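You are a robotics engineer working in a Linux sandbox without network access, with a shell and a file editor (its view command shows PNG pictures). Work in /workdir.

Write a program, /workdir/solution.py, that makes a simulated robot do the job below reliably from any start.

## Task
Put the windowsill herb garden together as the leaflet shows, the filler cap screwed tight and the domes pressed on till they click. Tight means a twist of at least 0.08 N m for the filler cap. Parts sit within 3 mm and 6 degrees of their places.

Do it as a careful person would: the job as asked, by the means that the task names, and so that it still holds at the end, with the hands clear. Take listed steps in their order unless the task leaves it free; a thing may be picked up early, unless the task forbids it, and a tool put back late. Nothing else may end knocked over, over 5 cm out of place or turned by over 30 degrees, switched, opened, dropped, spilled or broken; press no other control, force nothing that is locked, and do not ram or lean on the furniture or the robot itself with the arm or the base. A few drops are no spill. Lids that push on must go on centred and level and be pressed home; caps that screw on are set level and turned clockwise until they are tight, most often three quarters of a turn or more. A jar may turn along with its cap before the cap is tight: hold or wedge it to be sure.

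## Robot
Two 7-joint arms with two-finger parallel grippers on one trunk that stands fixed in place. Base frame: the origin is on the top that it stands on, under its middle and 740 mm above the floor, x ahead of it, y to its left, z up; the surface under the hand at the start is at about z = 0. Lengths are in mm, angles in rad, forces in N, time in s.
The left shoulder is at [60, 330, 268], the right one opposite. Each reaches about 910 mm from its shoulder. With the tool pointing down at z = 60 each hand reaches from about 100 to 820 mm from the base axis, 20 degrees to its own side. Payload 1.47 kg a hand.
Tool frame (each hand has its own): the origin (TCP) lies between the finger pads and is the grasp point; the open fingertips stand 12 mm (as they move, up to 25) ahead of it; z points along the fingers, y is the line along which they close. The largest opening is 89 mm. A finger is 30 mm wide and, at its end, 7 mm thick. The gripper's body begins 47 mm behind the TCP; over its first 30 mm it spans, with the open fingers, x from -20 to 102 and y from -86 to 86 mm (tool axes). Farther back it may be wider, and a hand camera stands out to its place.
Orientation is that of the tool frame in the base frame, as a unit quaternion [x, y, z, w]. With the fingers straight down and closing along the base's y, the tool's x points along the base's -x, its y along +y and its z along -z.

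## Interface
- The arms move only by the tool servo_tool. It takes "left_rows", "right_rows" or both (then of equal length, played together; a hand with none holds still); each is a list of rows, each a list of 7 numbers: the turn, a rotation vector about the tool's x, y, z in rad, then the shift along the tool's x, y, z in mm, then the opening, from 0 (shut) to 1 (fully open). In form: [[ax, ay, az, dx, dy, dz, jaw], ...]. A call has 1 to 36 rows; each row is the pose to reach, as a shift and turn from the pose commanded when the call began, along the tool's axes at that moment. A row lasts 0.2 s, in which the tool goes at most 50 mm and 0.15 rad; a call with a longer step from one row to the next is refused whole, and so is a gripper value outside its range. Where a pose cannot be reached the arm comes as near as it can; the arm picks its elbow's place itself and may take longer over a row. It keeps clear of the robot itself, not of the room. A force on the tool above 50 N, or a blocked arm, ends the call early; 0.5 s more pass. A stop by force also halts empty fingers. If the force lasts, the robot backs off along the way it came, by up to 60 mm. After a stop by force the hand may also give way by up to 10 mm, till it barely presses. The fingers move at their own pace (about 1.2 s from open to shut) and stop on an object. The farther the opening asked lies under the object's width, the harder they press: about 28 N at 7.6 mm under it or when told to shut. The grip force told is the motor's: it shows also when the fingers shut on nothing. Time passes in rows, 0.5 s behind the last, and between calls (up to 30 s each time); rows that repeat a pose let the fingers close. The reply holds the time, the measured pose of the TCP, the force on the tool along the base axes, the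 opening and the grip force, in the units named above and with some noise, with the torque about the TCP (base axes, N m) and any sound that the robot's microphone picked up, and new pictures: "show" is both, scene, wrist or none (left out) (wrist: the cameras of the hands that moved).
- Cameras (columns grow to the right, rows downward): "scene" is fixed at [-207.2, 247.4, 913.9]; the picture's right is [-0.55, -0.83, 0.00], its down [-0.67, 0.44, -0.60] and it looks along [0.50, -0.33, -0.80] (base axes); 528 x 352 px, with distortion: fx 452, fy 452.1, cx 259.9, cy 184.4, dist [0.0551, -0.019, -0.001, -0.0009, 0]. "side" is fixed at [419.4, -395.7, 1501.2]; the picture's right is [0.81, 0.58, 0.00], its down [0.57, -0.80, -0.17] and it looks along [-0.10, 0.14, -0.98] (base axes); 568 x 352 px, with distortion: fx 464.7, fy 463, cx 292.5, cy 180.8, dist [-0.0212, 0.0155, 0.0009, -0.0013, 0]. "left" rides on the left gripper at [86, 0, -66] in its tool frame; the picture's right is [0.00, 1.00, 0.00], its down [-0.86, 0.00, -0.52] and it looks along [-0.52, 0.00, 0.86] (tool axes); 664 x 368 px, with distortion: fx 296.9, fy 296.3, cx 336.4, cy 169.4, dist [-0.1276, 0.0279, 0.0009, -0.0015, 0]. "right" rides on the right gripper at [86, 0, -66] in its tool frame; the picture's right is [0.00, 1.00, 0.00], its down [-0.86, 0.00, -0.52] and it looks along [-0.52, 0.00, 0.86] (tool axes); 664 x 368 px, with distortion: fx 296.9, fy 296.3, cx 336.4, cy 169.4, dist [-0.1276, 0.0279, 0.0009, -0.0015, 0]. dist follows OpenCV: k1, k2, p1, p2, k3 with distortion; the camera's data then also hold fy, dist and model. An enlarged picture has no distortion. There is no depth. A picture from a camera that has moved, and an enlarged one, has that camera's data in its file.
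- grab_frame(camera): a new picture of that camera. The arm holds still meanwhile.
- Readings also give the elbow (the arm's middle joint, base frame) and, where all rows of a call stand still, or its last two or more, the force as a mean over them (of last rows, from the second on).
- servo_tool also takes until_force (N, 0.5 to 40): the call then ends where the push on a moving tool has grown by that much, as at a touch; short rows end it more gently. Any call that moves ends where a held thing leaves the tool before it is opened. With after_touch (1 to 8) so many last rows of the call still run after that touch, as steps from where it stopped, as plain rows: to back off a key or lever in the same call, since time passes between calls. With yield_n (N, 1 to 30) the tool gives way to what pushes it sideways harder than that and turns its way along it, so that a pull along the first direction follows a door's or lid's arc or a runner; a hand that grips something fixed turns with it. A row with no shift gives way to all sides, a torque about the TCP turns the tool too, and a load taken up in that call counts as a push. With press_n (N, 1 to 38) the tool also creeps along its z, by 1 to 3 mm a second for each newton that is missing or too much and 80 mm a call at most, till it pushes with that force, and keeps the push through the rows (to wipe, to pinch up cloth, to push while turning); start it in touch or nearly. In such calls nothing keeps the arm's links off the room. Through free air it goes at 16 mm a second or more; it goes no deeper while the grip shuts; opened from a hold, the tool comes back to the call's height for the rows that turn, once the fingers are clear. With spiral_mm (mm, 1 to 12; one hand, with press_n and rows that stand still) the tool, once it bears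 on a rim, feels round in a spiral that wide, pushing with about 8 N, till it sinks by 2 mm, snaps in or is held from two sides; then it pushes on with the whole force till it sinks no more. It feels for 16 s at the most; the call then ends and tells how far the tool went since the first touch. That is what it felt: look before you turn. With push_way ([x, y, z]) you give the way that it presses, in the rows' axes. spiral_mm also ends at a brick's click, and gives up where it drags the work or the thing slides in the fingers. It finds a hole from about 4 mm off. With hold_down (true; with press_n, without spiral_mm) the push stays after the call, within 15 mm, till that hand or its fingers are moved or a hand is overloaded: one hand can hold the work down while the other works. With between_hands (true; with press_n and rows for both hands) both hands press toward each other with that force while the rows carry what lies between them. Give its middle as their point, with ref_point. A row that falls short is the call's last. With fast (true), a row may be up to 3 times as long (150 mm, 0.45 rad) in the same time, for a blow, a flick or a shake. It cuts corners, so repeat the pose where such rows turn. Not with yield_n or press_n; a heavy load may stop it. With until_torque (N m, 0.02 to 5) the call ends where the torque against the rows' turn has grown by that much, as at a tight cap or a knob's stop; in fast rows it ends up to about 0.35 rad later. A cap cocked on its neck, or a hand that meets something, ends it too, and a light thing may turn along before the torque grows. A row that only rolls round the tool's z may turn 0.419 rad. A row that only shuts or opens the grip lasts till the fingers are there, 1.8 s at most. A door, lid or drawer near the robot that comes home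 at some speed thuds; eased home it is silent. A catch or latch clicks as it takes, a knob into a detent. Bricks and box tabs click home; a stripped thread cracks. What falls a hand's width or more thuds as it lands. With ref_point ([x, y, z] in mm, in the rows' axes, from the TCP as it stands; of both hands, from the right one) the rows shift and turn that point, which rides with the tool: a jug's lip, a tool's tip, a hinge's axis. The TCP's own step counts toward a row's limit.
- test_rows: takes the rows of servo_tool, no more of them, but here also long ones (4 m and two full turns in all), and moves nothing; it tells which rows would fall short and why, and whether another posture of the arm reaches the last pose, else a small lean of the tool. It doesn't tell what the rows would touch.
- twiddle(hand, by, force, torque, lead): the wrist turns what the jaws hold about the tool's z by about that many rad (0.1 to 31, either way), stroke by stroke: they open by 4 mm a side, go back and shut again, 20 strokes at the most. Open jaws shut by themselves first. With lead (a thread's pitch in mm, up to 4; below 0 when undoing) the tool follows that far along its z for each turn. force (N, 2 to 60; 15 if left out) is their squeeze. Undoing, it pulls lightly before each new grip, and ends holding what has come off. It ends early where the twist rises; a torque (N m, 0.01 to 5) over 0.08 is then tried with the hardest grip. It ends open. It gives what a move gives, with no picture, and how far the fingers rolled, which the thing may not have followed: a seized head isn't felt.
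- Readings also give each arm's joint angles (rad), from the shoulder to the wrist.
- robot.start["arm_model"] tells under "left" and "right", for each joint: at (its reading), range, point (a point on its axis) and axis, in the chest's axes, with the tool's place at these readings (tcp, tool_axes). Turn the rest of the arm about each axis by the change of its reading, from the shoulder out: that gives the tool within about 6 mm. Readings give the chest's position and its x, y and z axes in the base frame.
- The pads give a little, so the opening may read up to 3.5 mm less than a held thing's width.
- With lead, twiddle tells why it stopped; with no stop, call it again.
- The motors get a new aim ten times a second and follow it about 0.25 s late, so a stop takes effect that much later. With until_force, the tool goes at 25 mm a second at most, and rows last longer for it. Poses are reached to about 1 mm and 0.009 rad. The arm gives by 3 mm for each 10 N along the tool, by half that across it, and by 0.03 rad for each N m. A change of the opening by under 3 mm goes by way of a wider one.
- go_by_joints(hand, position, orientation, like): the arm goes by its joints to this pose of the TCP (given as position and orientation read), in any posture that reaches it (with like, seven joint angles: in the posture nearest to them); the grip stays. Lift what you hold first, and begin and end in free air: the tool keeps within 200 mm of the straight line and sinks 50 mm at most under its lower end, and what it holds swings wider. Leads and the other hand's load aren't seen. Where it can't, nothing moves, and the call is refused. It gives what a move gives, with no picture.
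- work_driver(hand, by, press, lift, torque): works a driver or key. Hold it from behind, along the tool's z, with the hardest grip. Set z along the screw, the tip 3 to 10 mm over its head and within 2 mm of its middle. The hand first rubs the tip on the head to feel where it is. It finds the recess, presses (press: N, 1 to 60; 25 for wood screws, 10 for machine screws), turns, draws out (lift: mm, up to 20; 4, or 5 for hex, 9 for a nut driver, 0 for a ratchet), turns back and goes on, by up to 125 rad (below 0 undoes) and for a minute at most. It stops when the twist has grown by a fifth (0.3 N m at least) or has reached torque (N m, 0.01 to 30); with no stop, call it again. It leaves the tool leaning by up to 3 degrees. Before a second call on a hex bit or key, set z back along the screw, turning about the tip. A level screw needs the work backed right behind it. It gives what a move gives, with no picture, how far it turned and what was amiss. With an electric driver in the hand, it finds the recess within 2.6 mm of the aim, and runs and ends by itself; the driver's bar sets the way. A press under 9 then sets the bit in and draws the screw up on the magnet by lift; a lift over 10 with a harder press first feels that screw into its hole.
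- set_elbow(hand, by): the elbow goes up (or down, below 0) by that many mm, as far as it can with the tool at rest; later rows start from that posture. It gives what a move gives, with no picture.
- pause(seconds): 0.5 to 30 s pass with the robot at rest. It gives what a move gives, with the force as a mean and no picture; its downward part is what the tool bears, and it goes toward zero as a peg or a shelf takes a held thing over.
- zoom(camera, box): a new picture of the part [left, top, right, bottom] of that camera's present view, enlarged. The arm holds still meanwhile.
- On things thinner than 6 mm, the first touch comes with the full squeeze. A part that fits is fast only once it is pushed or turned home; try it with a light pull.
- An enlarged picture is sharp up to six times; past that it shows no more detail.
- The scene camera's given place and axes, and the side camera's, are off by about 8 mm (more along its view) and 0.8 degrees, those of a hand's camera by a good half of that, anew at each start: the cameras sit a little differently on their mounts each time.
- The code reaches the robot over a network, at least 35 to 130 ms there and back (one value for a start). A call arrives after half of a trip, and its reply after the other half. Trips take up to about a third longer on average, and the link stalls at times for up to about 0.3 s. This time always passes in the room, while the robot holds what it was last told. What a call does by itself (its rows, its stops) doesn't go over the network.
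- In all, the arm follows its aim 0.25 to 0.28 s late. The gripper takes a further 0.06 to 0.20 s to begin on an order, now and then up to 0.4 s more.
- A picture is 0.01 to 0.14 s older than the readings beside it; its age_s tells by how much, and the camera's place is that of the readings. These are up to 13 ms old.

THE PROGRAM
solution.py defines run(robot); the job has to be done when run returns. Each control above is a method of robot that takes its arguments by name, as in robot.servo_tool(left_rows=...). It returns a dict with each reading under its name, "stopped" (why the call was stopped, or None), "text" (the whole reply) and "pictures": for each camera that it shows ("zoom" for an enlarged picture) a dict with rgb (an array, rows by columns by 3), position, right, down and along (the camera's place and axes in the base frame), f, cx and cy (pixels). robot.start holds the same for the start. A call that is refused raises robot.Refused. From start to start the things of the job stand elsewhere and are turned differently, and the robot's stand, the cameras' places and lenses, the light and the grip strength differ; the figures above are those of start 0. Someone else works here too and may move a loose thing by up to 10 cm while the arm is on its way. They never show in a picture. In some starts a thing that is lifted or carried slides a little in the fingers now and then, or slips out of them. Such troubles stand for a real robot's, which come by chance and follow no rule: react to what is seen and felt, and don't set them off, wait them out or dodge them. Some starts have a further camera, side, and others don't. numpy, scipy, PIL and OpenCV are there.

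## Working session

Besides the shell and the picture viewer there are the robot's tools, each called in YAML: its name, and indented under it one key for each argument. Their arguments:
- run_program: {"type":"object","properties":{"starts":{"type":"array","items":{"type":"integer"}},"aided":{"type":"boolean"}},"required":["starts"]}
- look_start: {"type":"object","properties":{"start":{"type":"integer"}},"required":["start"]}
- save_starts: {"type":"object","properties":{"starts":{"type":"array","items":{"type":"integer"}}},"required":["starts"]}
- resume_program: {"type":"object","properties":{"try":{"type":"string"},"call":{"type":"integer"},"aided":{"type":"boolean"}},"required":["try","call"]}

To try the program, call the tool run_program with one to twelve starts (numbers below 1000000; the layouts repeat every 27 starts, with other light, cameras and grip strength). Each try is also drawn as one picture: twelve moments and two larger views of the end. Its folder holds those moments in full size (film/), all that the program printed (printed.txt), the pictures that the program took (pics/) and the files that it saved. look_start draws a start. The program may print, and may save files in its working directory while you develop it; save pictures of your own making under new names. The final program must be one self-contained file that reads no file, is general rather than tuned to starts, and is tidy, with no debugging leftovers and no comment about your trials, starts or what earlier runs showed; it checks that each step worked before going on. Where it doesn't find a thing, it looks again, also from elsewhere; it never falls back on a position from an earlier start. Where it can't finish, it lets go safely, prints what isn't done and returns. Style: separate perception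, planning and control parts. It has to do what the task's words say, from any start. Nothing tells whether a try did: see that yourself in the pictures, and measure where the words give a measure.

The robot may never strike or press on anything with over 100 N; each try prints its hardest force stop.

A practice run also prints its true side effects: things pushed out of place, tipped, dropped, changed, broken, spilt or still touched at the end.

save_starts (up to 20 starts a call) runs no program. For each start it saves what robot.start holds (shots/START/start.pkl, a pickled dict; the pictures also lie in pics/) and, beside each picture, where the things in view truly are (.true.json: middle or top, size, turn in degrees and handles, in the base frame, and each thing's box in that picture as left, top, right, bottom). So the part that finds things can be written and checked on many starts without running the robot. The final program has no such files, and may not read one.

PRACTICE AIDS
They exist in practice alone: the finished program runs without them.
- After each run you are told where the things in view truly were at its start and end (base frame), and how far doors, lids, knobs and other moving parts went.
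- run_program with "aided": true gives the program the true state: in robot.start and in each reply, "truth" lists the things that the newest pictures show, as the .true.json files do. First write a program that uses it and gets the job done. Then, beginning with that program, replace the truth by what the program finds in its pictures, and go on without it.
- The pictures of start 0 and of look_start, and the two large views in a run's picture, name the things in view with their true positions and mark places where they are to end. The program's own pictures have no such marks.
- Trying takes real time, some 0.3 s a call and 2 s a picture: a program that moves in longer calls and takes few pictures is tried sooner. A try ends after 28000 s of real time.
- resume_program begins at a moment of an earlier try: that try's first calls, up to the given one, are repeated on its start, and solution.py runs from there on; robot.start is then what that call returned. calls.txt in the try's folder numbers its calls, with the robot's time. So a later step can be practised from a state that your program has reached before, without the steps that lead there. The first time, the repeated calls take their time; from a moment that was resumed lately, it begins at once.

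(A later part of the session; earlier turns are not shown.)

run_program:
  starts: [34,15,36,37,38,39,40,41,42,43,44,45]
  aided: true

```text
start 34: the program ran to its end; ended at 748 s after 512 calls; force stops 0; side effects: none; picture: runs/020_start34/film.png
truly, at the start (base frame, mm): garden tank middle [305.0, -173.0, 30.0], turned -87.0 degrees; garden deck middle [454.0, -159.0, 10.0], turned -87.0 degrees; plant basket middle [140.0, -130.0, 25.0], turned -24.0 degrees; seedling plug middle [297.0, 88.0, 33.0], turned 34.0 degrees; plant basket middle [103.0, -40.0, 25.0], turned 166.0 degrees; seedling plug middle [192.0, -3.0, 33.0], turned 96.0 degrees; plant basket middle [112.0, 148.0, 25.0], turned -114.0 degrees; seedling plug middle [517.0, 94.0, 33.0], turned -91.0 degrees; water gauge middle [363.0, -381.0, 46.0], turned -108.0 degrees; lamp post middle [430.0, -403.0, 90.0], turned -108.0 degrees; lamp bar middle [418.0, -611.0, 13.0], turned 135.0 degrees; filler cap middle [155.0, -372.0, 8.0], turned -127.0 degrees; dome middle [161.0, -275.0, 18.0], turned -13.0 degrees; dome middle [384.0, 78.0, 18.0], turned -130.0 degrees; dome middle [401.0, 208.0, 18.0], turned 157.0 degrees; post holder middle [396.0, -392.0, 17.0], turned -108.0 degrees
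truly, at the end (base frame, mm): garden tank middle [311.0, -169.0, 30.0], turned -87.0 degrees; garden deck middle [297.0, -170.0, 62.0], turned -87.0 degrees; plant basket middle [299.0, -187.0, 51.0], turned -20.0 degrees; seedling plug middle [299.0, -187.0, 62.0], turned -23.0 degrees; plant basket middle [295.0, -125.0, 51.0], turned 140.0 degrees; seedling plug middle [296.0, -126.0, 62.0], turned 39.0 degrees; plant basket middle [291.0, -63.0, 51.0], turned -170.0 degrees; seedling plug middle [291.0, -64.0, 62.0], turned -92.0 degrees; water gauge middle [301.0, -232.0, 55.0], turned -30.0 degrees; lamp post middle [359.0, -166.0, 110.0], turned -87.0 degrees; lamp bar middle [323.0, -168.0, 184.0], turned -87.0 degrees; filler cap middle [304.0, -285.0, 68.0], turned 155.0 degrees; dome middle [291.0, -63.0, 88.0], turned 65.0 degrees; dome middle [299.0, -187.0, 88.0], turned -142.0 degrees; dome middle [295.0, -125.0, 88.0], turned 145.0 degrees; knob stile middle [206.0, 730.0, 20.0], turned -91.0 degrees
The herb garden is put together. [512]

start 15: the program ran to its end; ended at 831 s after 605 calls; force stops 0; side effects: none; picture: runs/020_start15/film.png
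truly, at the start (base frame, mm): garden tank middle [277.0, -170.0, 30.0], turned -89.0 degrees; garden deck middle [432.0, -185.0, 10.0], turned -82.0 degrees; plant basket middle [305.0, 98.0, 25.0], turned 53.0 degrees; seedling plug middle [243.0, 223.0, 33.0], turned -101.0 degrees; plant basket middle [137.0, -125.0, 25.0], turned -22.0 degrees; seedling plug middle [388.0, 275.0, 33.0], turned 102.0 degrees; plant basket middle [122.0, 75.0, 25.0], turned 94.0 degrees; seedling plug middle [377.0, 25.0, 33.0], turned -66.0 degrees; water gauge middle [263.0, -390.0, 46.0], turned -114.0 degrees; lamp post middle [327.0, -418.0, 90.0], turned -114.0 degrees; lamp bar middle [241.0, -599.0, 13.0], turned 171.0 degrees; filler cap middle [177.0, -375.0, 8.0], turned 174.0 degrees; dome middle [490.0, 109.0, 18.0], turned -139.0 degrees; dome middle [166.0, 231.0, 18.0], turned 31.0 degrees; dome middle [404.0, 183.0, 18.0], turned 163.0 degrees; garden leaflet middle [624.0, -180.0, 133.0], turned -90.0 degrees
truly, at the end (base frame, mm): garden tank middle [278.0, -170.0, 30.0], turned -88.0 degrees; garden deck middle [264.0, -170.0, 62.0], turned -88.0 degrees; plant basket middle [266.0, -185.0, 51.0], turned -9.0 degrees; seedling plug middle [263.0, -124.0, 62.0], turned -99.0 degrees; plant basket middle [263.0, -124.0, 51.0], turned 7.0 degrees; seedling plug middle [260.0, -63.0, 62.0], turned 45.0 degrees; plant basket middle [260.0, -63.0, 51.0], turned 125.0 degrees; seedling plug middle [265.0, -185.0, 62.0], turned -34.0 degrees; water gauge middle [266.0, -232.0, 55.0], turned -7.0 degrees; lamp post middle [326.0, -169.0, 110.0], turned -88.0 degrees; lamp bar middle [290.0, -170.0, 184.0], turned -88.0 degrees; filler cap middle [267.0,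 -285.0, 68.0], turned -61.0 degrees; dome middle [263.0, -124.0, 88.0], turned -123.0 degrees; dome middle [260.0, -63.0, 88.0], turned 137.0 degrees; dome middle [266.0, -185.0, 88.0], turned 134.0 degrees; knob stile middle [206.0, 730.0, 20.0], turned -91.0 degrees
The herb garden is put together. [602]

start 36: the program ran to its end; ended at 960 s after 754 calls; force stops 0; side effects: none; picture: runs/020_start36/film.png
truly, at the start (base frame, mm): garden tank middle [131.0, -150.0, 30.0], turned -2.0 degrees; garden deck middle [413.0, -87.0, 10.0], turned -82.0 degrees; plant basket middle [256.0, 167.0, 25.0], turned -112.0 degrees; seedling plug middle [258.0, 392.0, 33.0], turned 58.0 degrees; plant basket middle [220.0, 277.0, 25.0], turned -105.0 degrees; seedling plug middle [345.0, 118.0, 33.0], turned 35.0 degrees; plant basket middle [247.0, 42.0, 25.0], turned -149.0 degrees; seedling plug middle [355.0, 203.0, 33.0], turned 118.0 degrees; water gauge middle [383.0, -291.0, 46.0], turned -86.0 degrees; lamp post middle [452.0, -286.0, 90.0], turned -86.0 degrees; lamp bar middle [310.0, -446.0, 13.0], turned 2.0 degrees; filler cap middle [247.0, -290.0, 8.0], turned 19.0 degrees; dome middle [311.0, 270.0, 18.0], turned 9.0 degrees; dome middle [463.0, 152.0, 18.0], turned -90.0 degrees; dome middle [591.0, 209.0, 18.0], turned 12.0 degrees; post holder middle [417.0, -288.0, 17.0], turned -86.0 degrees
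truly, at the end (base frame, mm): garden tank middle [131.0, -151.0, 30.0], turned -2.0 degrees; garden deck middle [130.0, -165.0, 62.0], turned -2.0 degrees; plant basket middle [85.0, -163.0, 51.0], turned -144.0 degrees; seedling plug middle [21.0, -162.0, 62.0], turned -48.0 degrees; plant basket middle [21.0, -162.0, 51.0], turned -154.0 degrees; seedling plug middle [146.0, -167.0, 62.0], turned -29.0 degrees; plant basket middle [146.0, -167.0, 51.0], turned 163.0 degrees; seedling plug middle [85.0, -163.0, 62.0], turned 38.0 degrees; water gauge middle [192.0, -168.0, 55.0], turned -88.0 degrees; lamp post middle [132.0, -102.0, 110.0], turned -92.0 degrees; lamp bar middle [131.0, -139.0, 184.0], turned -2.0 degrees; filler cap middle [245.0, -170.0, 68.0], turned -86.0 degrees; dome middle [85.0, -163.0, 88.0], turned 66.0 degrees; dome middle [146.0, -167.0, 88.0], turned -93.0 degrees; dome middle [21.0, -162.0, 88.0], turned -65.0 degrees; knob stile middle [206.0, 830.0, 20.0], turned -91.0 degrees
Setback: the plug isn't where it was. [329]
The herb garden is put together. [752]

start 37: the program ran to its end; ended at 697 s after 490 calls; force stops 0; side effects: none; picture: runs/020_start37/film.png
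truly, at the start (base frame, mm): garden tank middle [124.0, -607.0, 30.0], turned 0.0 degrees; garden deck middle [447.0, -472.0, 10.0], turned -88.0 degrees; plant basket middle [185.0, 0.0, 25.0], turned -89.0 degrees; seedling plug middle [298.0, -96.0, 33.0], turned -114.0 degrees; plant basket middle [291.0, -476.0, 25.0], turned 91.0 degrees; seedling plug middle [491.0, -27.0, 33.0], turned 152.0 degrees; plant basket middle [81.0, -127.0, 25.0], turned 96.0 degrees; seedling plug middle [285.0, -228.0, 33.0], turned 16.0 degrees; water gauge middle [346.0, -727.0, 46.0], turned -79.0 degrees; lamp post middle [415.0, -714.0, 90.0], turned -79.0 degrees; lamp bar middle [379.0, -827.0, 13.0], turned -180.0 degrees; filler cap middle [331.0, -595.0, 8.0], turned 5.0 degrees; dome middle [142.0, -487.0, 18.0], turned 13.0 degrees; dome middle [161.0, -405.0, 18.0], turned -30.0 degrees; dome middle [461.0, -226.0, 18.0], turned -84.0 degrees; door panel middle [362.0, 130.0, 72.0], turned -90.0 degrees
truly, at the end (base frame, mm): garden tank middle [123.0, -607.0, 30.0], turned 0.0 degrees; garden deck middle [123.0, -622.0, 62.0], turned 0.0 degrees; plant basket middle [77.0, -623.0, 51.0], turned 107.0 degrees; seedling plug middle [139.0, -622.0, 62.0], turned -145.0 degrees; plant basket middle [139.0, -623.0, 51.0], turned 16.0 degrees; seedling plug middle [77.0, -623.0, 62.0], turned 17.0 degrees; plant basket middle [15.0, -622.0, 51.0], turned -159.0 degrees; seedling plug middle [16.0, -621.0, 62.0], turned -180.0 degrees; water gauge middle [185.0, -622.0, 55.0], turned -125.0 degrees; lamp post middle [124.0, -559.0, 110.0], turned -90.0 degrees; lamp bar middle [124.0, -595.0, 185.0], turned 0.0 degrees; filler cap middle [238.0, -623.0, 68.0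], turned 178.0 degrees; dome middle [77.0, -623.0, 88.0], turned -47.0 degrees; dome middle [15.0, -622.0, 88.0], turned 149.0 degrees; dome middle [139.0, -623.0, 88.0], turned -100.0 degrees; end rail middle [255.0, 720.0, 83.0], turned -90.0 degrees
Setback: the filler cap isn't where it was. [62]
Setback: the right arm finds no way to the basket. [191]
The herb garden is put together. [488]

start 38: the program ran to its end; ended at 952 s after 666 calls; force stops 0; side effects: none; picture: runs/020_start38/film.png
truly, at the start (base frame, mm): garden tank middle [304.0, -180.0, 30.0], turned -90.0 degrees; garden deck middle [443.0, -142.0, 10.0], turned -85.0 degrees; plant basket middle [178.0, -195.0, 25.0], turned -6.0 degrees; seedling plug middle [48.0, 136.0, 33.0], turned -83.0 degrees; plant basket middle [246.0, 64.0, 25.0], turned -151.0 degrees; seedling plug middle [63.0, -106.0, 33.0], turned -12.0 degrees; plant basket middle [178.0, 278.0, 25.0], turned 18.0 degrees; seedling plug middle [130.0, -62.0, 33.0], turned 112.0 degrees; water gauge middle [396.0, -405.0, 46.0], turned -105.0 degrees; lamp post middle [464.0, -423.0, 90.0], turned -105.0 degrees; lamp bar middle [207.0, -516.0, 13.0], turned 11.0 degrees; filler cap middle [173.0, -280.0, 8.0], turned 56.0 degrees; dome middle [338.0, 290.0, 18.0], turned 137.0 degrees; dome middle [427.0, 51.0, 18.0], turned -88.0 degrees; dome middle [435.0, 131.0, 18.0], turned 93.0 degrees; garden leaflet middle [619.0, -134.0, 133.0], turned -91.0 degrees
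truly, at the end (base frame, mm): garden tank middle [304.0, -180.0, 30.0], turned -90.0 degrees; garden deck middle [291.0, -181.0, 62.0], turned -90.0 degrees; plant basket middle [290.0, -135.0, 51.0], turned -89.0 degrees; seedling plug middle [291.0, -74.0, 62.0], turned -128.0 degrees; plant basket middle [291.0, -198.0, 51.0], turned -151.0 degrees; seedling plug middle [290.0, -136.0, 62.0], turned -25.0 degrees; plant basket middle [291.0, -74.0, 51.0], turned -28.0 degrees; seedling plug middle [291.0, -197.0, 62.0], turned 157.0 degrees; water gauge middle [291.0, -242.0, 55.0], turned -27.0 degrees; lamp post middle [353.0, -180.0, 110.0], turned -90.0 degrees; lamp bar middle [316.0, -180.0, 184.0], turned -90.0 degrees; filler cap middle [291.0, -296.0, 68.0], turned 163.0 degrees; dome middle [291.0, -74.0, 88.0], turned 137.0 degrees; dome middle [290.0, -135.0, 88.0], turned -118.0 degrees; dome middle [291.0, -198.0, 88.0], turned 79.0 degrees; knob stile middle [206.0, 730.0, 20.0], turned -91.0 degrees
Setback: the deck isn't where it was. [39]
Setback: the right arm finds no way to the filler cap. [104]
Setback: the basket isn't in the fingers. [268]
The herb garden is put together. [646]

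start 39: the program ran to its end; ended at 675 s after 557 calls; force stops 0; side effects: none; picture: runs/020_start39/film.png
truly, at the start (base frame, mm): garden tank middle [142.0, 151.0, 30.0], turned -175.0 degrees; garden deck middle [382.0, 176.0, 10.0], turned -86.0 degrees; plant basket middle [-17.0, 473.0, 25.0], turned -178.0 degrees; seedling plug middle [385.0, 378.0, 33.0], turned 47.0 degrees; plant basket middle [179.0, 400.0, 25.0], turned 92.0 degrees; seedling plug middle [362.0, 597.0, 33.0], turned 142.0 degrees; plant basket middle [191.0, 287.0, 25.0], turned 106.0 degrees; seedling plug middle [274.0, 333.0, 33.0], turned -120.0 degrees; water gauge middle [347.0, -30.0, 46.0], turned -109.0 degrees; lamp post middle [413.0, -53.0, 90.0], turned -109.0 degrees; lamp bar middle [381.0, -239.0, 13.0], turned -154.0 degrees; filler cap middle [129.0, 10.0, 8.0], turned -71.0 degrees; dome middle [83.0, 561.0, 18.0], turned 66.0 degrees; dome middle [297.0, 467.0, 18.0], turned 94.0 degrees; dome middle [226.0, 653.0, 18.0], turned -113.0 degrees; door panel middle [218.0, 780.0, 72.0], turned -90.0 degrees
truly, at the end (base frame, mm): garden tank middle [141.0, 151.0, 30.0], turned -175.0 degrees; garden deck middle [141.0, 164.0, 62.0], turned -175.0 degrees; plant basket middle [126.0, 164.0, 51.0], turned 82.0 degrees; seedling plug middle [249.0, 172.0, 62.0], turned 7.0 degrees; plant basket middle [249.0, 172.0, 51.0], turned 80.0 degrees; seedling plug middle [188.0, 168.0, 62.0], turned 41.0 degrees; plant basket middle [188.0, 167.0, 51.0], turned 125.0 degrees; seedling plug middle [126.0, 165.0, 62.0], turned 170.0 degrees; water gauge middle [79.0, 160.0, 55.0], turned -90.0 degrees; lamp post middle [145.0, 102.0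, 110.0], turned -85.0 degrees; lamp bar middle [143.0, 139.0, 184.0], turned -175.0 degrees; filler cap middle [26.0, 155.0, 68.0], turned 101.0 degrees; dome middle [249.0, 172.0, 88.0], turned -34.0 degrees; dome middle [126.0, 164.0, 88.0], turned -37.0 degrees; dome middle [188.0, 167.0, 88.0], turned 147.0 degrees; door panel middle [218.0, 780.0, 72.0], turned -90.0 degrees
The herb garden is put together. [557]

start 40: the program ran to its end; ended at 685 s after 508 calls; force stops 0; side effects: none; picture: runs/020_start40/film.png
truly, at the start (base frame, mm): garden tank middle [307.0, -90.0, 30.0], turned -91.0 degrees; garden deck middle [455.0, -236.0, 10.0], turned -89.0 degrees; plant basket middle [171.0, -137.0, 25.0], turned 179.0 degrees; seedling plug middle [196.0, -276.0, 33.0], turned 28.0 degrees; plant basket middle [192.0, -65.0, 25.0], turned 90.0 degrees; seedling plug middle [410.0, -13.0, 33.0], turned -168.0 degrees; plant basket middle [123.0, 142.0, 25.0], turned -178.0 degrees; seedling plug middle [436.0, 63.0, 33.0], turned 178.0 degrees; water gauge middle [269.0, -317.0, 46.0], turned -91.0 degrees; lamp post middle [339.0, -318.0, 90.0], turned -91.0 degrees; lamp bar middle [339.0, -596.0, 13.0], turned 131.0 degrees; filler cap middle [310.0, -421.0, 8.0], turned 151.0 degrees; dome middle [362.0, 142.0, 18.0], turned 108.0 degrees; dome middle [317.0, 290.0, 18.0], turned 124.0 degrees; dome middle [84.0, 236.0, 18.0], turned 77.0 degrees; post holder middle [304.0, -317.0, 17.0], turned -91.0 degrees
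truly, at the end (base frame, mm): garden tank middle [308.0, -89.0, 30.0], turned -91.0 degrees; garden deck middle [294.0, -89.0, 62.0], turned -91.0 degrees; plant basket middle [298.0, 19.0, 51.0], turned -123.0 degrees; seedling plug middle [297.0, 19.0, 62.0], turned -64.0 degrees; plant basket middle [296.0, -44.0, 51.0], turned 149.0 degrees; seedling plug middle [296.0, -44.0, 62.0], turned 160.0 degrees; plant basket middle [294.0, -106.0, 51.0], turned 105.0 degrees; seedling plug middle [295.0, -106.0, 62.0], turned 176.0 degrees; water gauge middle [293.0, -151.0, 55.0], turned -1.0 degrees; lamp post middle [356.0, -90.0, 110.0], turned -91.0 degrees; lamp bar middle [320.0, -89.0, 184.0], turned -91.0 degrees; filler cap middle [292.0, -204.0, 68.0], turned -28.0 degrees; dome middle [294.0, -106.0, 88.0], turned 91.0 degrees; dome middle [296.0, -44.0, 88.0], turned 123.0 degrees; dome middle [298.0, 19.0, 88.0], turned 136.0 degrees; knob stile middle [206.0, 730.0, 20.0], turned -91.0 degrees
The herb garden is put together. [500]

start 41: the program ran to its end; ended at 769 s after 546 calls; force stops 0; side effects: none; picture: runs/020_start41/film.png
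truly, at the start (base frame, mm): garden tank middle [167.0, 87.0, 30.0], turned 85.0 degrees; garden deck middle [448.0, 129.0, 10.0], turned -89.0 degrees; plant basket middle [43.0, 452.0, 25.0], turned 4.0 degrees; seedling plug middle [384.0, 402.0, 33.0], turned -57.0 degrees; plant basket middle [179.0, 421.0, 25.0], turned 25.0 degrees; seedling plug middle [566.0, 482.0, 33.0], turned -80.0 degrees; plant basket middle [476.0, 615.0, 25.0], turned 121.0 degrees; seedling plug middle [169.0, 514.0, 33.0], turned 115.0 degrees; water gauge middle [296.0, -130.0, 46.0], turned -120.0 degrees; lamp post middle [357.0, -165.0, 90.0], turned -120.0 degrees; lamp bar middle [354.0, -313.0, 13.0], turned -158.0 degrees; filler cap middle [344.0, 105.0, 8.0], turned -139.0 degrees; dome middle [451.0, 393.0, 18.0], turned 0.0 degrees; dome middle [281.0, 366.0, 18.0], turned 10.0 degrees; dome middle [294.0, 555.0, 18.0], turned -32.0 degrees; door panel middle [268.0, 730.0, 72.0], turned -90.0 degrees
truly, at the end (base frame, mm): garden tank middle [169.0, 81.0, 30.0], turned 85.0 degrees; garden deck middle [183.0, 79.0, 62.0], turned 85.0 degrees; plant basket middle [174.0, -30.0, 51.0], turned -120.0 degrees; seedling plug middle [186.0, 94.0, 62.0], turned -116.0 degrees; plant basket middle [180.0, 33.0, 51.0], turned -86.0 degrees; seedling plug middle [180.0, 32.0, 62.0], turned -115.0 degrees; plant basket middle [186.0, 94.0, 51.0], turned 23.0 degrees; seedling plug middle [174.0, -30.0, 62.0], turned -40.0 degrees; water gauge middle [189.0, 141.0, 55.0], turned -35.0 degrees; lamp post middle [120.0, 85.0, 110.0], turned 175.0 degrees; lamp bar middle [157.0, 81.0, 184.0], turned 85.0 degrees; filler cap middle [194.0, 194.0, 68.0], turned 38.0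 degrees; dome middle [186.0, 94.0, 88.0], turned -22.0 degrees; dome middle [174.0, -30.0, 88.0], turned -25.0 degrees; dome middle [180.0, 33.0, 88.0], turned -83.0 degrees; door panel middle [268.0, 730.0, 72.0], turned -90.0 degrees
Setback: the plug isn't where it was. [264]
The herb garden is put together. [546]

start 42: the program ran to its end; ended at 1324 s after 913 calls; force stops 0; side effects: none; picture: runs/020_start42/film.png
truly, at the start (base frame, mm): garden tank middle [277.0, -170.0, 30.0], turned -89.0 degrees; garden deck middle [432.0, -185.0, 10.0], turned -82.0 degrees; plant basket middle [305.0, 98.0, 25.0], turned 53.0 degrees; seedling plug middle [243.0, 223.0, 33.0], turned -101.0 degrees; plant basket middle [137.0, -125.0, 25.0], turned -22.0 degrees; seedling plug middle [388.0, 275.0, 33.0], turned 102.0 degrees; plant basket middle [122.0, 75.0, 25.0], turned 94.0 degrees; seedling plug middle [377.0, 25.0, 33.0], turned -66.0 degrees; water gauge middle [263.0, -390.0, 46.0], turned -114.0 degrees; lamp post middle [327.0, -418.0, 90.0], turned -114.0 degrees; lamp bar middle [241.0, -599.0, 13.0], turned 171.0 degrees; filler cap middle [177.0, -375.0, 8.0], turned 174.0 degrees; dome middle [490.0, 109.0, 18.0], turned -139.0 degrees; dome middle [166.0, 231.0, 18.0], turned 31.0 degrees; dome middle [404.0, 183.0, 18.0], turned 163.0 degrees; post holder middle [295.0, -404.0, 17.0], turned -114.0 degrees
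truly, at the end (base frame, mm): garden tank middle [278.0, -170.0, 30.0], turned -88.0 degrees; garden deck middle [264.0, -170.0, 62.0], turned -88.0 degrees; plant basket middle [266.0, -185.0, 51.0], turned -16.0 degrees; seedling plug middle [261.0, -62.0, 62.0], turned -69.0 degrees; plant basket middle [263.0, -123.0, 51.0], turned 10.0 degrees; seedling plug middle [263.0, -123.0, 62.0], turned 88.0 degrees; plant basket middle [261.0, -62.0, 51.0], turned 126.0 degrees; seedling plug middle [266.0, -185.0, 62.0], turned -34.0 degrees; water gauge middle [266.0, -231.0, 55.0], turned -8.0 degrees; lamp post middle [327.0, -419.0, 90.0], turned -114.0 degrees; lamp bar middle [241.0, -599.0, 13.0], turned 171.0 degrees; filler cap middle [268.0, -285.0, 68.0], turned -76.0 degrees; dome middle [263.0, -123.0, 88.0], turned -122.0 degrees; dome middle [426.0, 67.0, 18.0], turned -58.0 degrees; dome middle [266.0, -185.0, 88.0], turned 134.0 degrees; knob stile middle [206.0, 730.0, 20.0], turned -91.0 degrees
Setback: the dome isn't in the fingers. [520]
Setback: the dome isn't where it was. [607]
Giving up: the dome couldn't be put in. [903]
Not done: a dome isn't put in; a lamp post isn't put in; a lamp bar isn't put in. [905]

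start 43: the program ran to its end; ended at 744 s after 509 calls; force stops 0; side effects: none; picture: runs/020_start43/film.png
truly, at the start (base frame, mm): garden tank middle [309.0, -79.0, 30.0], turned -91.0 degrees; garden deck middle [447.0, -84.0, 10.0], turned -92.0 degrees; plant basket middle [162.0, -118.0, 25.0], turned 170.0 degrees; seedling plug middle [89.0, -8.0, 33.0], turned 128.0 degrees; plant basket middle [75.0, 206.0, 25.0], turned 88.0 degrees; seedling plug middle [411.0, 216.0, 33.0], turned 37.0 degrees; plant basket middle [559.0, 292.0, 25.0], turned 145.0 degrees; seedling plug middle [230.0, 124.0, 33.0], turned 92.0 degrees; water gauge middle [318.0, -282.0, 46.0], turned -95.0 degrees; lamp post middle [387.0, -288.0, 90.0], turned -95.0 degrees; lamp bar middle [330.0, -511.0, 13.0], turned -129.0 degrees; filler cap middle [197.0, -46.0, 8.0], turned -97.0 degrees; dome middle [212.0, 231.0, 18.0], turned -58.0 degrees; dome middle [313.0, 139.0, 18.0], turned -11.0 degrees; dome middle [251.0, 352.0, 18.0], turned -1.0 degrees; post holder middle [353.0, -285.0, 17.0], turned -95.0 degrees
truly, at the end (base frame, mm): garden tank middle [308.0, -79.0, 30.0], turned -91.0 degrees; garden deck middle [295.0, -79.0, 62.0], turned -91.0 degrees; plant basket middle [296.0, -96.0, 51.0], turned -165.0 degrees; seedling plug middle [296.0, 28.0, 62.0], turned -142.0 degrees; plant basket middle [296.0, 28.0, 51.0], turned 13.0 degrees; seedling plug middle [296.0, -33.0, 62.0], turned 21.0 degrees; plant basket middle [296.0, -34.0, 51.0], turned 113.0 degrees; seedling plug middle [296.0, -95.0, 62.0], turned 78.0 degrees; water gauge middle [293.0, -142.0, 55.0], turned -36.0 degrees; lamp post middle [357.0, -80.0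, 110.0], turned -91.0 degrees; lamp bar middle [320.0, -79.0, 184.0], turned -91.0 degrees; filler cap middle [292.0, -194.0, 68.0], turned 129.0 degrees; dome middle [296.0, 28.0, 88.0], turned -119.0 degrees; dome middle [296.0, -96.0, 88.0], turned 3.0 degrees; dome middle [296.0, -34.0, 88.0], turned -48.0 degrees; knob stile middle [206.0, 830.0, 20.0], turned -91.0 degrees
The herb garden is put together. [509]

start 44: the program ran to its end; ended at 853 s after 572 calls; force stops 0; side effects: none; picture: runs/020_start44/film.png
truly, at the start (base frame, mm): garden tank middle [203.0, -509.0, 30.0], turned 167.0 degrees; garden deck middle [428.0, -461.0, 10.0], turned -90.0 degrees; plant basket middle [315.0, -66.0, 25.0], turned -85.0 degrees; seedling plug middle [213.0, -14.0, 33.0], turned -1.0 degrees; plant basket middle [157.0, -121.0, 25.0], turned -147.0 degrees; seedling plug middle [242.0, -253.0, 33.0], turned 101.0 degrees; plant basket middle [328.0, -348.0, 25.0], turned -164.0 degrees; seedling plug middle [356.0, -135.0, 33.0], turned 2.0 degrees; water gauge middle [340.0, -705.0, 46.0], turned -80.0 degrees; lamp post middle [409.0, -692.0, 90.0], turned -80.0 degrees; lamp bar middle [515.0, -840.0, 13.0], turned 179.0 degrees; filler cap middle [152.0, -732.0, 8.0], turned 102.0 degrees; dome middle [121.0, -199.0, 18.0], turned 87.0 degrees; dome middle [499.0, -113.0, 18.0], turned 34.0 degrees; dome middle [398.0, -253.0, 18.0], turned 102.0 degrees; door panel middle [362.0, 130.0, 72.0], turned -90.0 degrees
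truly, at the end (base frame, mm): garden tank middle [201.0, -507.0, 30.0], turned 169.0 degrees; garden deck middle [204.0, -494.0, 62.0], turned 169.0 degrees; plant basket middle [250.0, -503.0, 51.0], turned 160.0 degrees; seedling plug middle [250.0, -503.0, 62.0], turned -117.0 degrees; plant basket middle [310.0, -514.0, 51.0], turned 142.0 degrees; seedling plug middle [310.0, -515.0, 62.0], turned 33.0 degrees; plant basket middle [189.0, -492.0, 51.0], turned -119.0 degrees; seedling plug middle [188.0, -492.0, 62.0], turned -84.0 degrees; water gauge middle [143.0, -482.0, 55.0], turned -106.0 degrees; lamp post middle [192.0, -555.0, 110.0], turned -101.0 degrees; lamp bar middle [198.0, -519.0, 184.0], turned 169.0 degrees; filler cap middle [91.0, -472.0, 68.0], turned 3.0 degrees; dome middle [310.0, -514.0, 88.0], turned 1.0 degrees; dome middle [250.0, -503.0, 88.0], turned -37.0 degrees; dome middle [189.0, -492.0, 88.0], turned 30.0 degrees; end rail middle [255.0, 720.0, 83.0], turned -90.0 degrees
Setback: the basket isn't in the fingers. [178]
The herb garden is put together. [568]

start 45: the program ran to its end; ended at 750 s after 400 calls; force stops 0; side effects: none; picture: runs/020_start45/film.png
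truly, at the start (base frame, mm): garden tank middle [97.0, -164.0, 30.0], turned -171.0 degrees; garden deck middle [385.0, -286.0, 10.0], turned -91.0 degrees; plant basket middle [91.0, 49.0, 25.0], turned -112.0 degrees; seedling plug middle [85.0, -22.0, 33.0], turned -168.0 degrees; plant basket middle [247.0, 180.0, 25.0], turned 41.0 degrees; seedling plug middle [550.0, -69.0, 33.0], turned -149.0 degrees; plant basket middle [187.0, 18.0, 25.0], turned -120.0 degrees; seedling plug middle [447.0, -61.0, 33.0], turned -38.0 degrees; water gauge middle [217.0, -326.0, 46.0], turned -102.0 degrees; lamp post middle [285.0, -341.0, 90.0], turned -102.0 degrees; lamp bar middle [294.0, -608.0, 13.0], turned 166.0 degrees; filler cap middle [269.0, -434.0, 8.0], turned 19.0 degrees; dome middle [275.0, -3.0, 18.0], turned -144.0 degrees; dome middle [403.0, 58.0, 18.0], turned -103.0 degrees; dome middle [349.0, 192.0, 18.0], turned 141.0 degrees; garden leaflet middle [563.0, -332.0, 133.0], turned -89.0 degrees
truly, at the end (base frame, mm): garden tank middle [97.0, -164.0, 30.0], turned -171.0 degrees; garden deck middle [91.0, -150.0, 66.0], turned -171.0 degrees; plant basket middle [91.0, 49.0, 25.0], turned -112.0 degrees; seedling plug middle [85.0, -22.0, 33.0], turned -168.0 degrees; plant basket middle [247.0, 180.0, 25.0], turned 41.0 degrees; seedling plug middle [550.0, -69.0, 33.0], turned -149.0 degrees; plant basket middle [187.0, 18.0, 25.0], turned -120.0 degrees; seedling plug middle [447.0, -61.0, 33.0], turned -38.0 degrees; water gauge middle [217.0, -326.0, 46.0], turned -102.0 degrees; lamp post middle [285.0, -341.0, 90.0], turned -102.0 degrees; lamp bar middle [294.0, -608.0, 13.0], turned 166.0 degrees; filler cap middle [269.0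, -434.0, 8.0], turned 19.0 degrees; dome middle [275.0, -3.0, 18.0], turned -144.0 degrees; dome middle [403.0, 58.0, 18.0], turned -103.0 degrees; dome middle [349.0, 192.0, 18.0], turned 141.0 degrees
Setback: the deck isn't in the fingers. [61]
Setback: the deck isn't where it was. [91]
Setback: the deck isn't where it was. [113]
Setback: the deck isn't where it was. [139]
Setback: no deck can be brought to its seat. [186]
Setback: no deck can be brought to its seat. [230]
Setback: the deck isn't where it was. [250]
Setback: no deck can be brought to its seat. [297]
Setback: the deck isn't where it was. [317]
Setback: the deck isn't where it was. [346]
Setback: the deck isn't where it was. [375]
Setback: the deck isn't where it was. [397]
Giving up: the deck couldn't be put in. [397]
Not done: a deck isn't put in; a filler cap isn't put in; a water gauge isn't put in; a basket isn't put in; a basket isn't put in; a basket isn't put in; a plug isn't put in; a plug isn't put in; a plug isn't put in; a dome isn't put in; a dome isn't put in; a dome isn't put in; a lamp post isn't put in; a lamp bar isn't put in. [400]
```

```bash
cd /workdir; wc -l src/*.py; cat src/h_job.py
```

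```text
  104 src/a_head.py
  198 src/b_kit.py
  293 src/c_camera.py
  368 src/d_eyes.py
  151 src/e_arm.py
  480 src/f_planner.py
  202 src/g_control.py
  304 src/h_job.py
 2100 total


# ======================================================================================
# Control: the job
# ======================================================================================

ATTEMPTS = 12
QUESTIONS = 12      # how many plans for one carry are put to the robot before it moves
CAP_TURN = (4.5, 16.0)      # the least and the most by which a cap that runs on its thread turns till it is tight


class Assembly:
    """Works through the leaflet's steps and checks each of them."""

    def __init__(self, robot):
        self.room = Room()
        self.eyes = Eyes(self.room)
        self.hands = {name: Hand(robot, name, self.room, self.eyes.cameras[name]) for name in HANDS}
        self.flaws = []
        self.taken_from = None      # where the part in the fingers was

    # Getting about and looking

    def park(self, hand):
        rest = rest_posture(hand.name)
        if np.abs(hand.joints - rest).max() > 0.3 and not hand.travel(rest):
            raise Setback(f"the {hand.name} arm can't get out of the way")

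    def go(self, hand, posture):
        self.park(self.hands[other_hand(hand.name)])
        return hand.travel(posture)

    def look_from(self, poses, hands=HANDS):
        """A picture from the handiest of these poses, in a list that is empty if none can be reached."""
        options = [stance for name in hands for stance in stances(
            self.room.at_rest(), name, poses, self.hands[name].balls(), least_gap=15)]
        options.sort(key=lambda stance: stance.cost + 0.5 * np.abs(stance.joints - self.room.joints[stance.hand]).max())
        for stance in options[:3]:
            if self.go(self.hands[stance.hand], stance.joints):
                return [self.hands[stance.hand].look()]
        return []

    def fan_of_pictures(self, again=False):
        pictures = []
        for name, hand in self.hands.items():
            hand.set_opening(OPEN_HAND)
            for pose in survey_poses(name, again):
                pictures += self.look_from([pose], [name])
        return pictures

    def survey(self):
        for hand in self.hands.values():
            hand.move(make_pose(np.clip(hand.pose[:3, 3], [-1e3, -1e3, 340], [430, 1e3, 1e3]), hand.pose[:3, :3]))
        pictures = self.fan_of_pictures()
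        if self.eyes.take_stock(pictures):
            missing = self.eyes.take_stock(pictures + self.fan_of_pictures(again=True))
            if missing:
                raise Setback("not found: " + ", ".join(kind.name for kind in missing))

    def search_for(self, thing):
        """Looks for a lost thing from above where it was, then from round about, then all over the table."""
        pictures, place = [], thing.middle[:2]
        for hand in self.hands.values():
            hand.set_opening(OPEN_HAND)
        for offsets in ([(-40, 60), (-40, -60)], [(-130, 0), (0, 170), (0, -170)], None):
            for offset in offsets or ():
                pictures += self.look_from(poses_above(np.minimum(place + offset, [self.room.depth - 50, 1e3]), 440))
            self.eyes.find_again(pictures if offsets else self.fan_of_pictures())
            if not thing.lost:
                return

    # Taking a part

    def pick(self, hand, carry):
        thing, kind, grip, stance = carry.thing, carry.thing.kind, carry.grip, carry.pick
        thing.pose = stance.pose @ inverse(grip)    # of its like poses, the one that the plan has chosen
        hand.set_opening(kind.grip.opening)
        self.park(self.hands[other_hand(hand.name)])
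        if not hand.take_up(stance):
            raise Setback(f"the {hand.name} arm finds no way to the {kind.name}")
        above = thing.levels[1] - lowest_fingertip(stance.pose, kind.grip.opening) + 12
        self.eyes.locate(thing, hand.look(), 8)
        hand.come_down(raised(thing.pose @ grip, above))
        self.eyes.locate(thing, hand.look(), 3)
        goal = thing.pose @ grip
        hand.settle(raised(goal, above - 6))
        hand.move(goal, step=5, until_force=5)
        if hand.error(goal) > 4:
            thing.lost = True
            self.room.refused[hand.name].append(stance.hover)
            raise Setback(f"the fingers don't get down to the {kind.name}")
        hand.settle(raised(goal, 2 if hand.stopped else 0), until_force=5)
        self.taken_from = thing.pose
        hand.grasp(thing)
        hand.rise()
        self.measure_hold(hand)

    def measure_hold(self, hand):
        picture = hand.look()
        self.eyes.held(hand.load, picture)
        hand.in_tool = inverse(picture.tool) @ hand.load.pose
        return picture

    def bring(self, hand, goal):
        """Carries the part in the fingers to above its goal; False if no way leads there."""
        failures = 0
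        for doubts in range(QUESTIONS + 3):
            stance = plan_put(self.room, hand.name, hand.load, hand.in_tool, goal)
            if stance is None or failures == 3:
                break
            if doubts >= QUESTIONS or hand.may_take_up(stance):
                if hand.take_up(stance):
                    return True
                failures += 1
        return False

    # Putting it down or in

    def lower(self, hand, depth, seat_in):
        """Lowers the part till it touches, aiming twice on the way; gives the tool pose that was the aim."""
        kind = hand.load.kind
        seat = seat_in(self.measure_hold(hand))
        hand.come_down(raised(nearest_like(kind, seat, hand.in_tool, hand.pose), depth + 18))
        picture = self.measure_hold(hand)
        if kind is not DECK:    # from close up, the deck hides the tank
            seat = seat_in(picture)
        goal = nearest_like(kind, seat, hand.in_tool, hand.pose)
        hand.settle(raised(goal, depth + 4), within=0.6)
        if hand.error(raised(goal, depth + 4)) > 3:
            raise Setback(f"the {hand.name} arm doesn't reach the place for the {hand.load.kind.name}")
        hand.move(raised(goal, -3), step=2, until_force=3)
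        return goal

    def set_down(self, hand, spot):
        """Puts the part down. Where it is let go at a tilt, it has to be looked at again."""
        thing = hand.load
        in_hole = thing.kind in IN_HOLDER and tilt_of(spot) < 0.1 and spot[2, 3] > 1
        goal = self.lower(hand, HOLDER.height - HOLDER_FLOOR if in_hole else 0, lambda picture: spot)
        if in_hole and hand.pose[2, 3] > goal[2, 3] + 7:
            hand.press(8, 4, spiral_mm=5)
        if hand.pose[2, 3] > goal[2, 3] + 7:
            raise Setback(f"the {thing.kind.name} doesn't come down to its place")
        hand.let_go()
        thing.lost = tilt_of(spot) > 0.1
        if not thing.lost:
            thing.pose = flat_pose(*thing.pose[:2, 3], spot[2, 3], yaw_of(thing.pose))
        hand.rise()

    def put_away(self, hand):
        """Frees the hand. What came out of the holder can't stand well anywhere else."""
        spots = [] if hand.load.kind in IN_HOLDER else free_spots(self.room, hand.load)[:12]
        for spot in spots + [self.taken_from]:
            if self.bring(hand, spot):
                return self.set_down(hand, spot)
        hand.load.lost, hand.perch = True, hand.pose[2, 3]     # with no way to any of them, it goes straight down
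        hand.move(raised(hand.pose, -hand.load.levels[0]), until_force=3)
        hand.let_go()
        hand.rise()

    def insert(self, hand, step):
        """Tries once to bring the part home in its seat."""
        kind = step.kind
        hand.sounds.clear()
        goal = self.lower(hand, step.depth, lambda picture: self.eyes.seat(step, picture))

        def is_home():
            return hand.pose[2, 3] - goal[2, 3] < (8 if kind is CAP else np.clip(step.depth / 2, 3, 7))

        if not is_home():
            hand.press(8, 4, spiral_mm=3)
        if kind is DOME:
            hand.press(10, 8)
            return is_home() and any("snap" in sound or "click" in sound for sound in hand.sounds)
        return is_home()

    def put_in(self, hand, step):
        thing = hand.load
        for attempt in range(3):
            if self.insert(hand, step):
                break
            hand.rise()
        else:
            raise Setback(f"the {step.kind.name} doesn't go in")
        if step.kind is CAP:
            self.screw_tight(hand, self.room.seat_of(step))
        else:
            hand.let_go()
        thing.pose, thing.step = self.room.settled(step), step
        hand.rise()

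    def roll_range(self, hand, but):
        """How far back and on the hand may roll from where it stands, both for the room and for the robot."""
        limits = []
        for way in (-1, 1):
            rolls = free_rolls(self.room, hand.name, hand_balls(CAP.grip.width + 20), but, way)
            count = hand.within_reach([hand.pose @ flat_pose(0, 0, 0, roll) for roll in rolls])
            limits.append(rolls[count - 2] if count > 1 else 0.0)
        return max(limits[0], limits[1] - 1.9), limits[1]

    def screw_tight(self, hand, seat):
        """Turns the cap in strokes that keep the hand clear of all round it, the fingertips above the deck."""
        cap = hand.load
        back, on = self.roll_range(hand, [cap, *self.room.bearers(cap, seat)])
        if on - back < 0.25:
            self.room.refused[hand.name].append(hand.joints)
            raise Setback(f"the {hand.name} hand has no room to turn the filler cap")
        hand.load, turned = None, 0.0
        start = make_pose((*hand.pose[:2, 3], seat[2, 3] + CAP.grip.point[2] + 3), hand.pose[:3, :3])
        for _ in range(int(CAP_TURN[1] / (on - back)) + 2):
            stroke = on - yaw_of(inverse(start) @ hand.pose)
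            if stroke > 0.15:
                turned += hand.twiddle(stroke)
                if "rose" in (hand.stopped or ""):
                    if turned > CAP_TURN[0]:
                        return
                    turned += hand.twiddle(back - yaw_of(inverse(start) @ hand.pose) - 0.1)    # it is cocked
            hand.set_opening(CAP.grip.opening)
            hand.settle(start @ flat_pose(0, 0, 0, back))
        self.flaws.append("the filler cap isn't tight")

    def confirm(self, step, pictures):
        """Checks that a step's part shows in its seat, if need be from a second side."""
        thing = self.room.part_of(step)
        if pictures:
            self.eyes.locate_garden(pictures[0])
        if not self.eyes.is_seated(thing, pictures):
            place = self.room.seat_of(step)[:2, 3]
            aside = 70 * unit(place - pictures[0].eye[:2]) if pictures else 0
            if not self.eyes.is_seated(thing, self.look_from(poses_above(place + aside, 380))):
                thing.step, thing.lost = None, True
                raise Setback(f"the {step.kind.name} doesn't sit right")

    # The steps

    def recover(self):
        """Gets the hands up and empty, and finds what is lost."""
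        for hand in self.hands.values():
            hand.rise()
            if hand.load:
                self.put_away(hand)
        for thing in self.room.things:
            if thing.lost:
                self.search_for(thing)

    def plan(self, step):
        """A carry for this step that the robot has nothing against; failing that, the planner's first choice."""
        plans = []
        while len(plans) < QUESTIONS and (carry := plan_step(self.room, step)):
            if all(map(self.hands[carry.pick.hand].may_take_up, (carry.pick, carry.put))):
                return carry
            plans.append(carry)
        self.room.barred = {hand: [] for hand in HANDS}
        if not plans:
            raise Setback(f"no {step.kind.name} can be brought to its seat")
        return plans[0]

    def advance(self, step):
        """Carries a part for this step to its seat, or else to a spot on the way there; gives the hand it used."""
        carry = self.plan(step)
        hand = self.hands[carry.pick.hand]
        self.pick(hand, carry)
        if not self.bring(hand, carry.goal):
            raise Setback(f"the {hand.name} arm finds no way with the {carry.thing.kind.name}")
        if carry.final:
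            self.put_in(hand, step)
        else:
            self.set_down(hand, carry.goal)
        return hand

    def do(self, step):
        for _ in range(ATTEMPTS):
            try:
                self.recover()
                hands = [] if self.room.part_of(step) else [self.advance(step)]
                if self.room.part_of(step):
                    return self.confirm(step, [hand.look() for hand in hands])
            except Setback as setback:
                print(f"Setback: {setback}.")
        raise Setback(f"the {step.kind.name} couldn't be put in")

    def withdraw(self):
        """Leaves the hands empty and clear of the work, as far as that can be done."""
        for hand in self.hands.values():
            for action in (Hand.rise, lambda hand: hand.load and self.put_away(hand), self.park):
                try:
                    action(hand)
                except Setback as setback:
                    print(f"Setback: {setback}.")

    def run(self):
        try:
            self.survey()
            for step in STEPS[1:]:
                self.do(step)
        except Setback as setback:
            print(f"Giving up: {setback}.")
        self.withdraw()
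        done = [thing.step for thing in self.room.garden()]
        self.flaws += [f"a {step.kind.name} isn't put in" for step in STEPS[1:] if step not in done]
        print("Not done: " + "; ".join(self.flaws) + "." if self.flaws else "The herb garden is put together.")


def run(robot):
    Assembly(robot).run()
```

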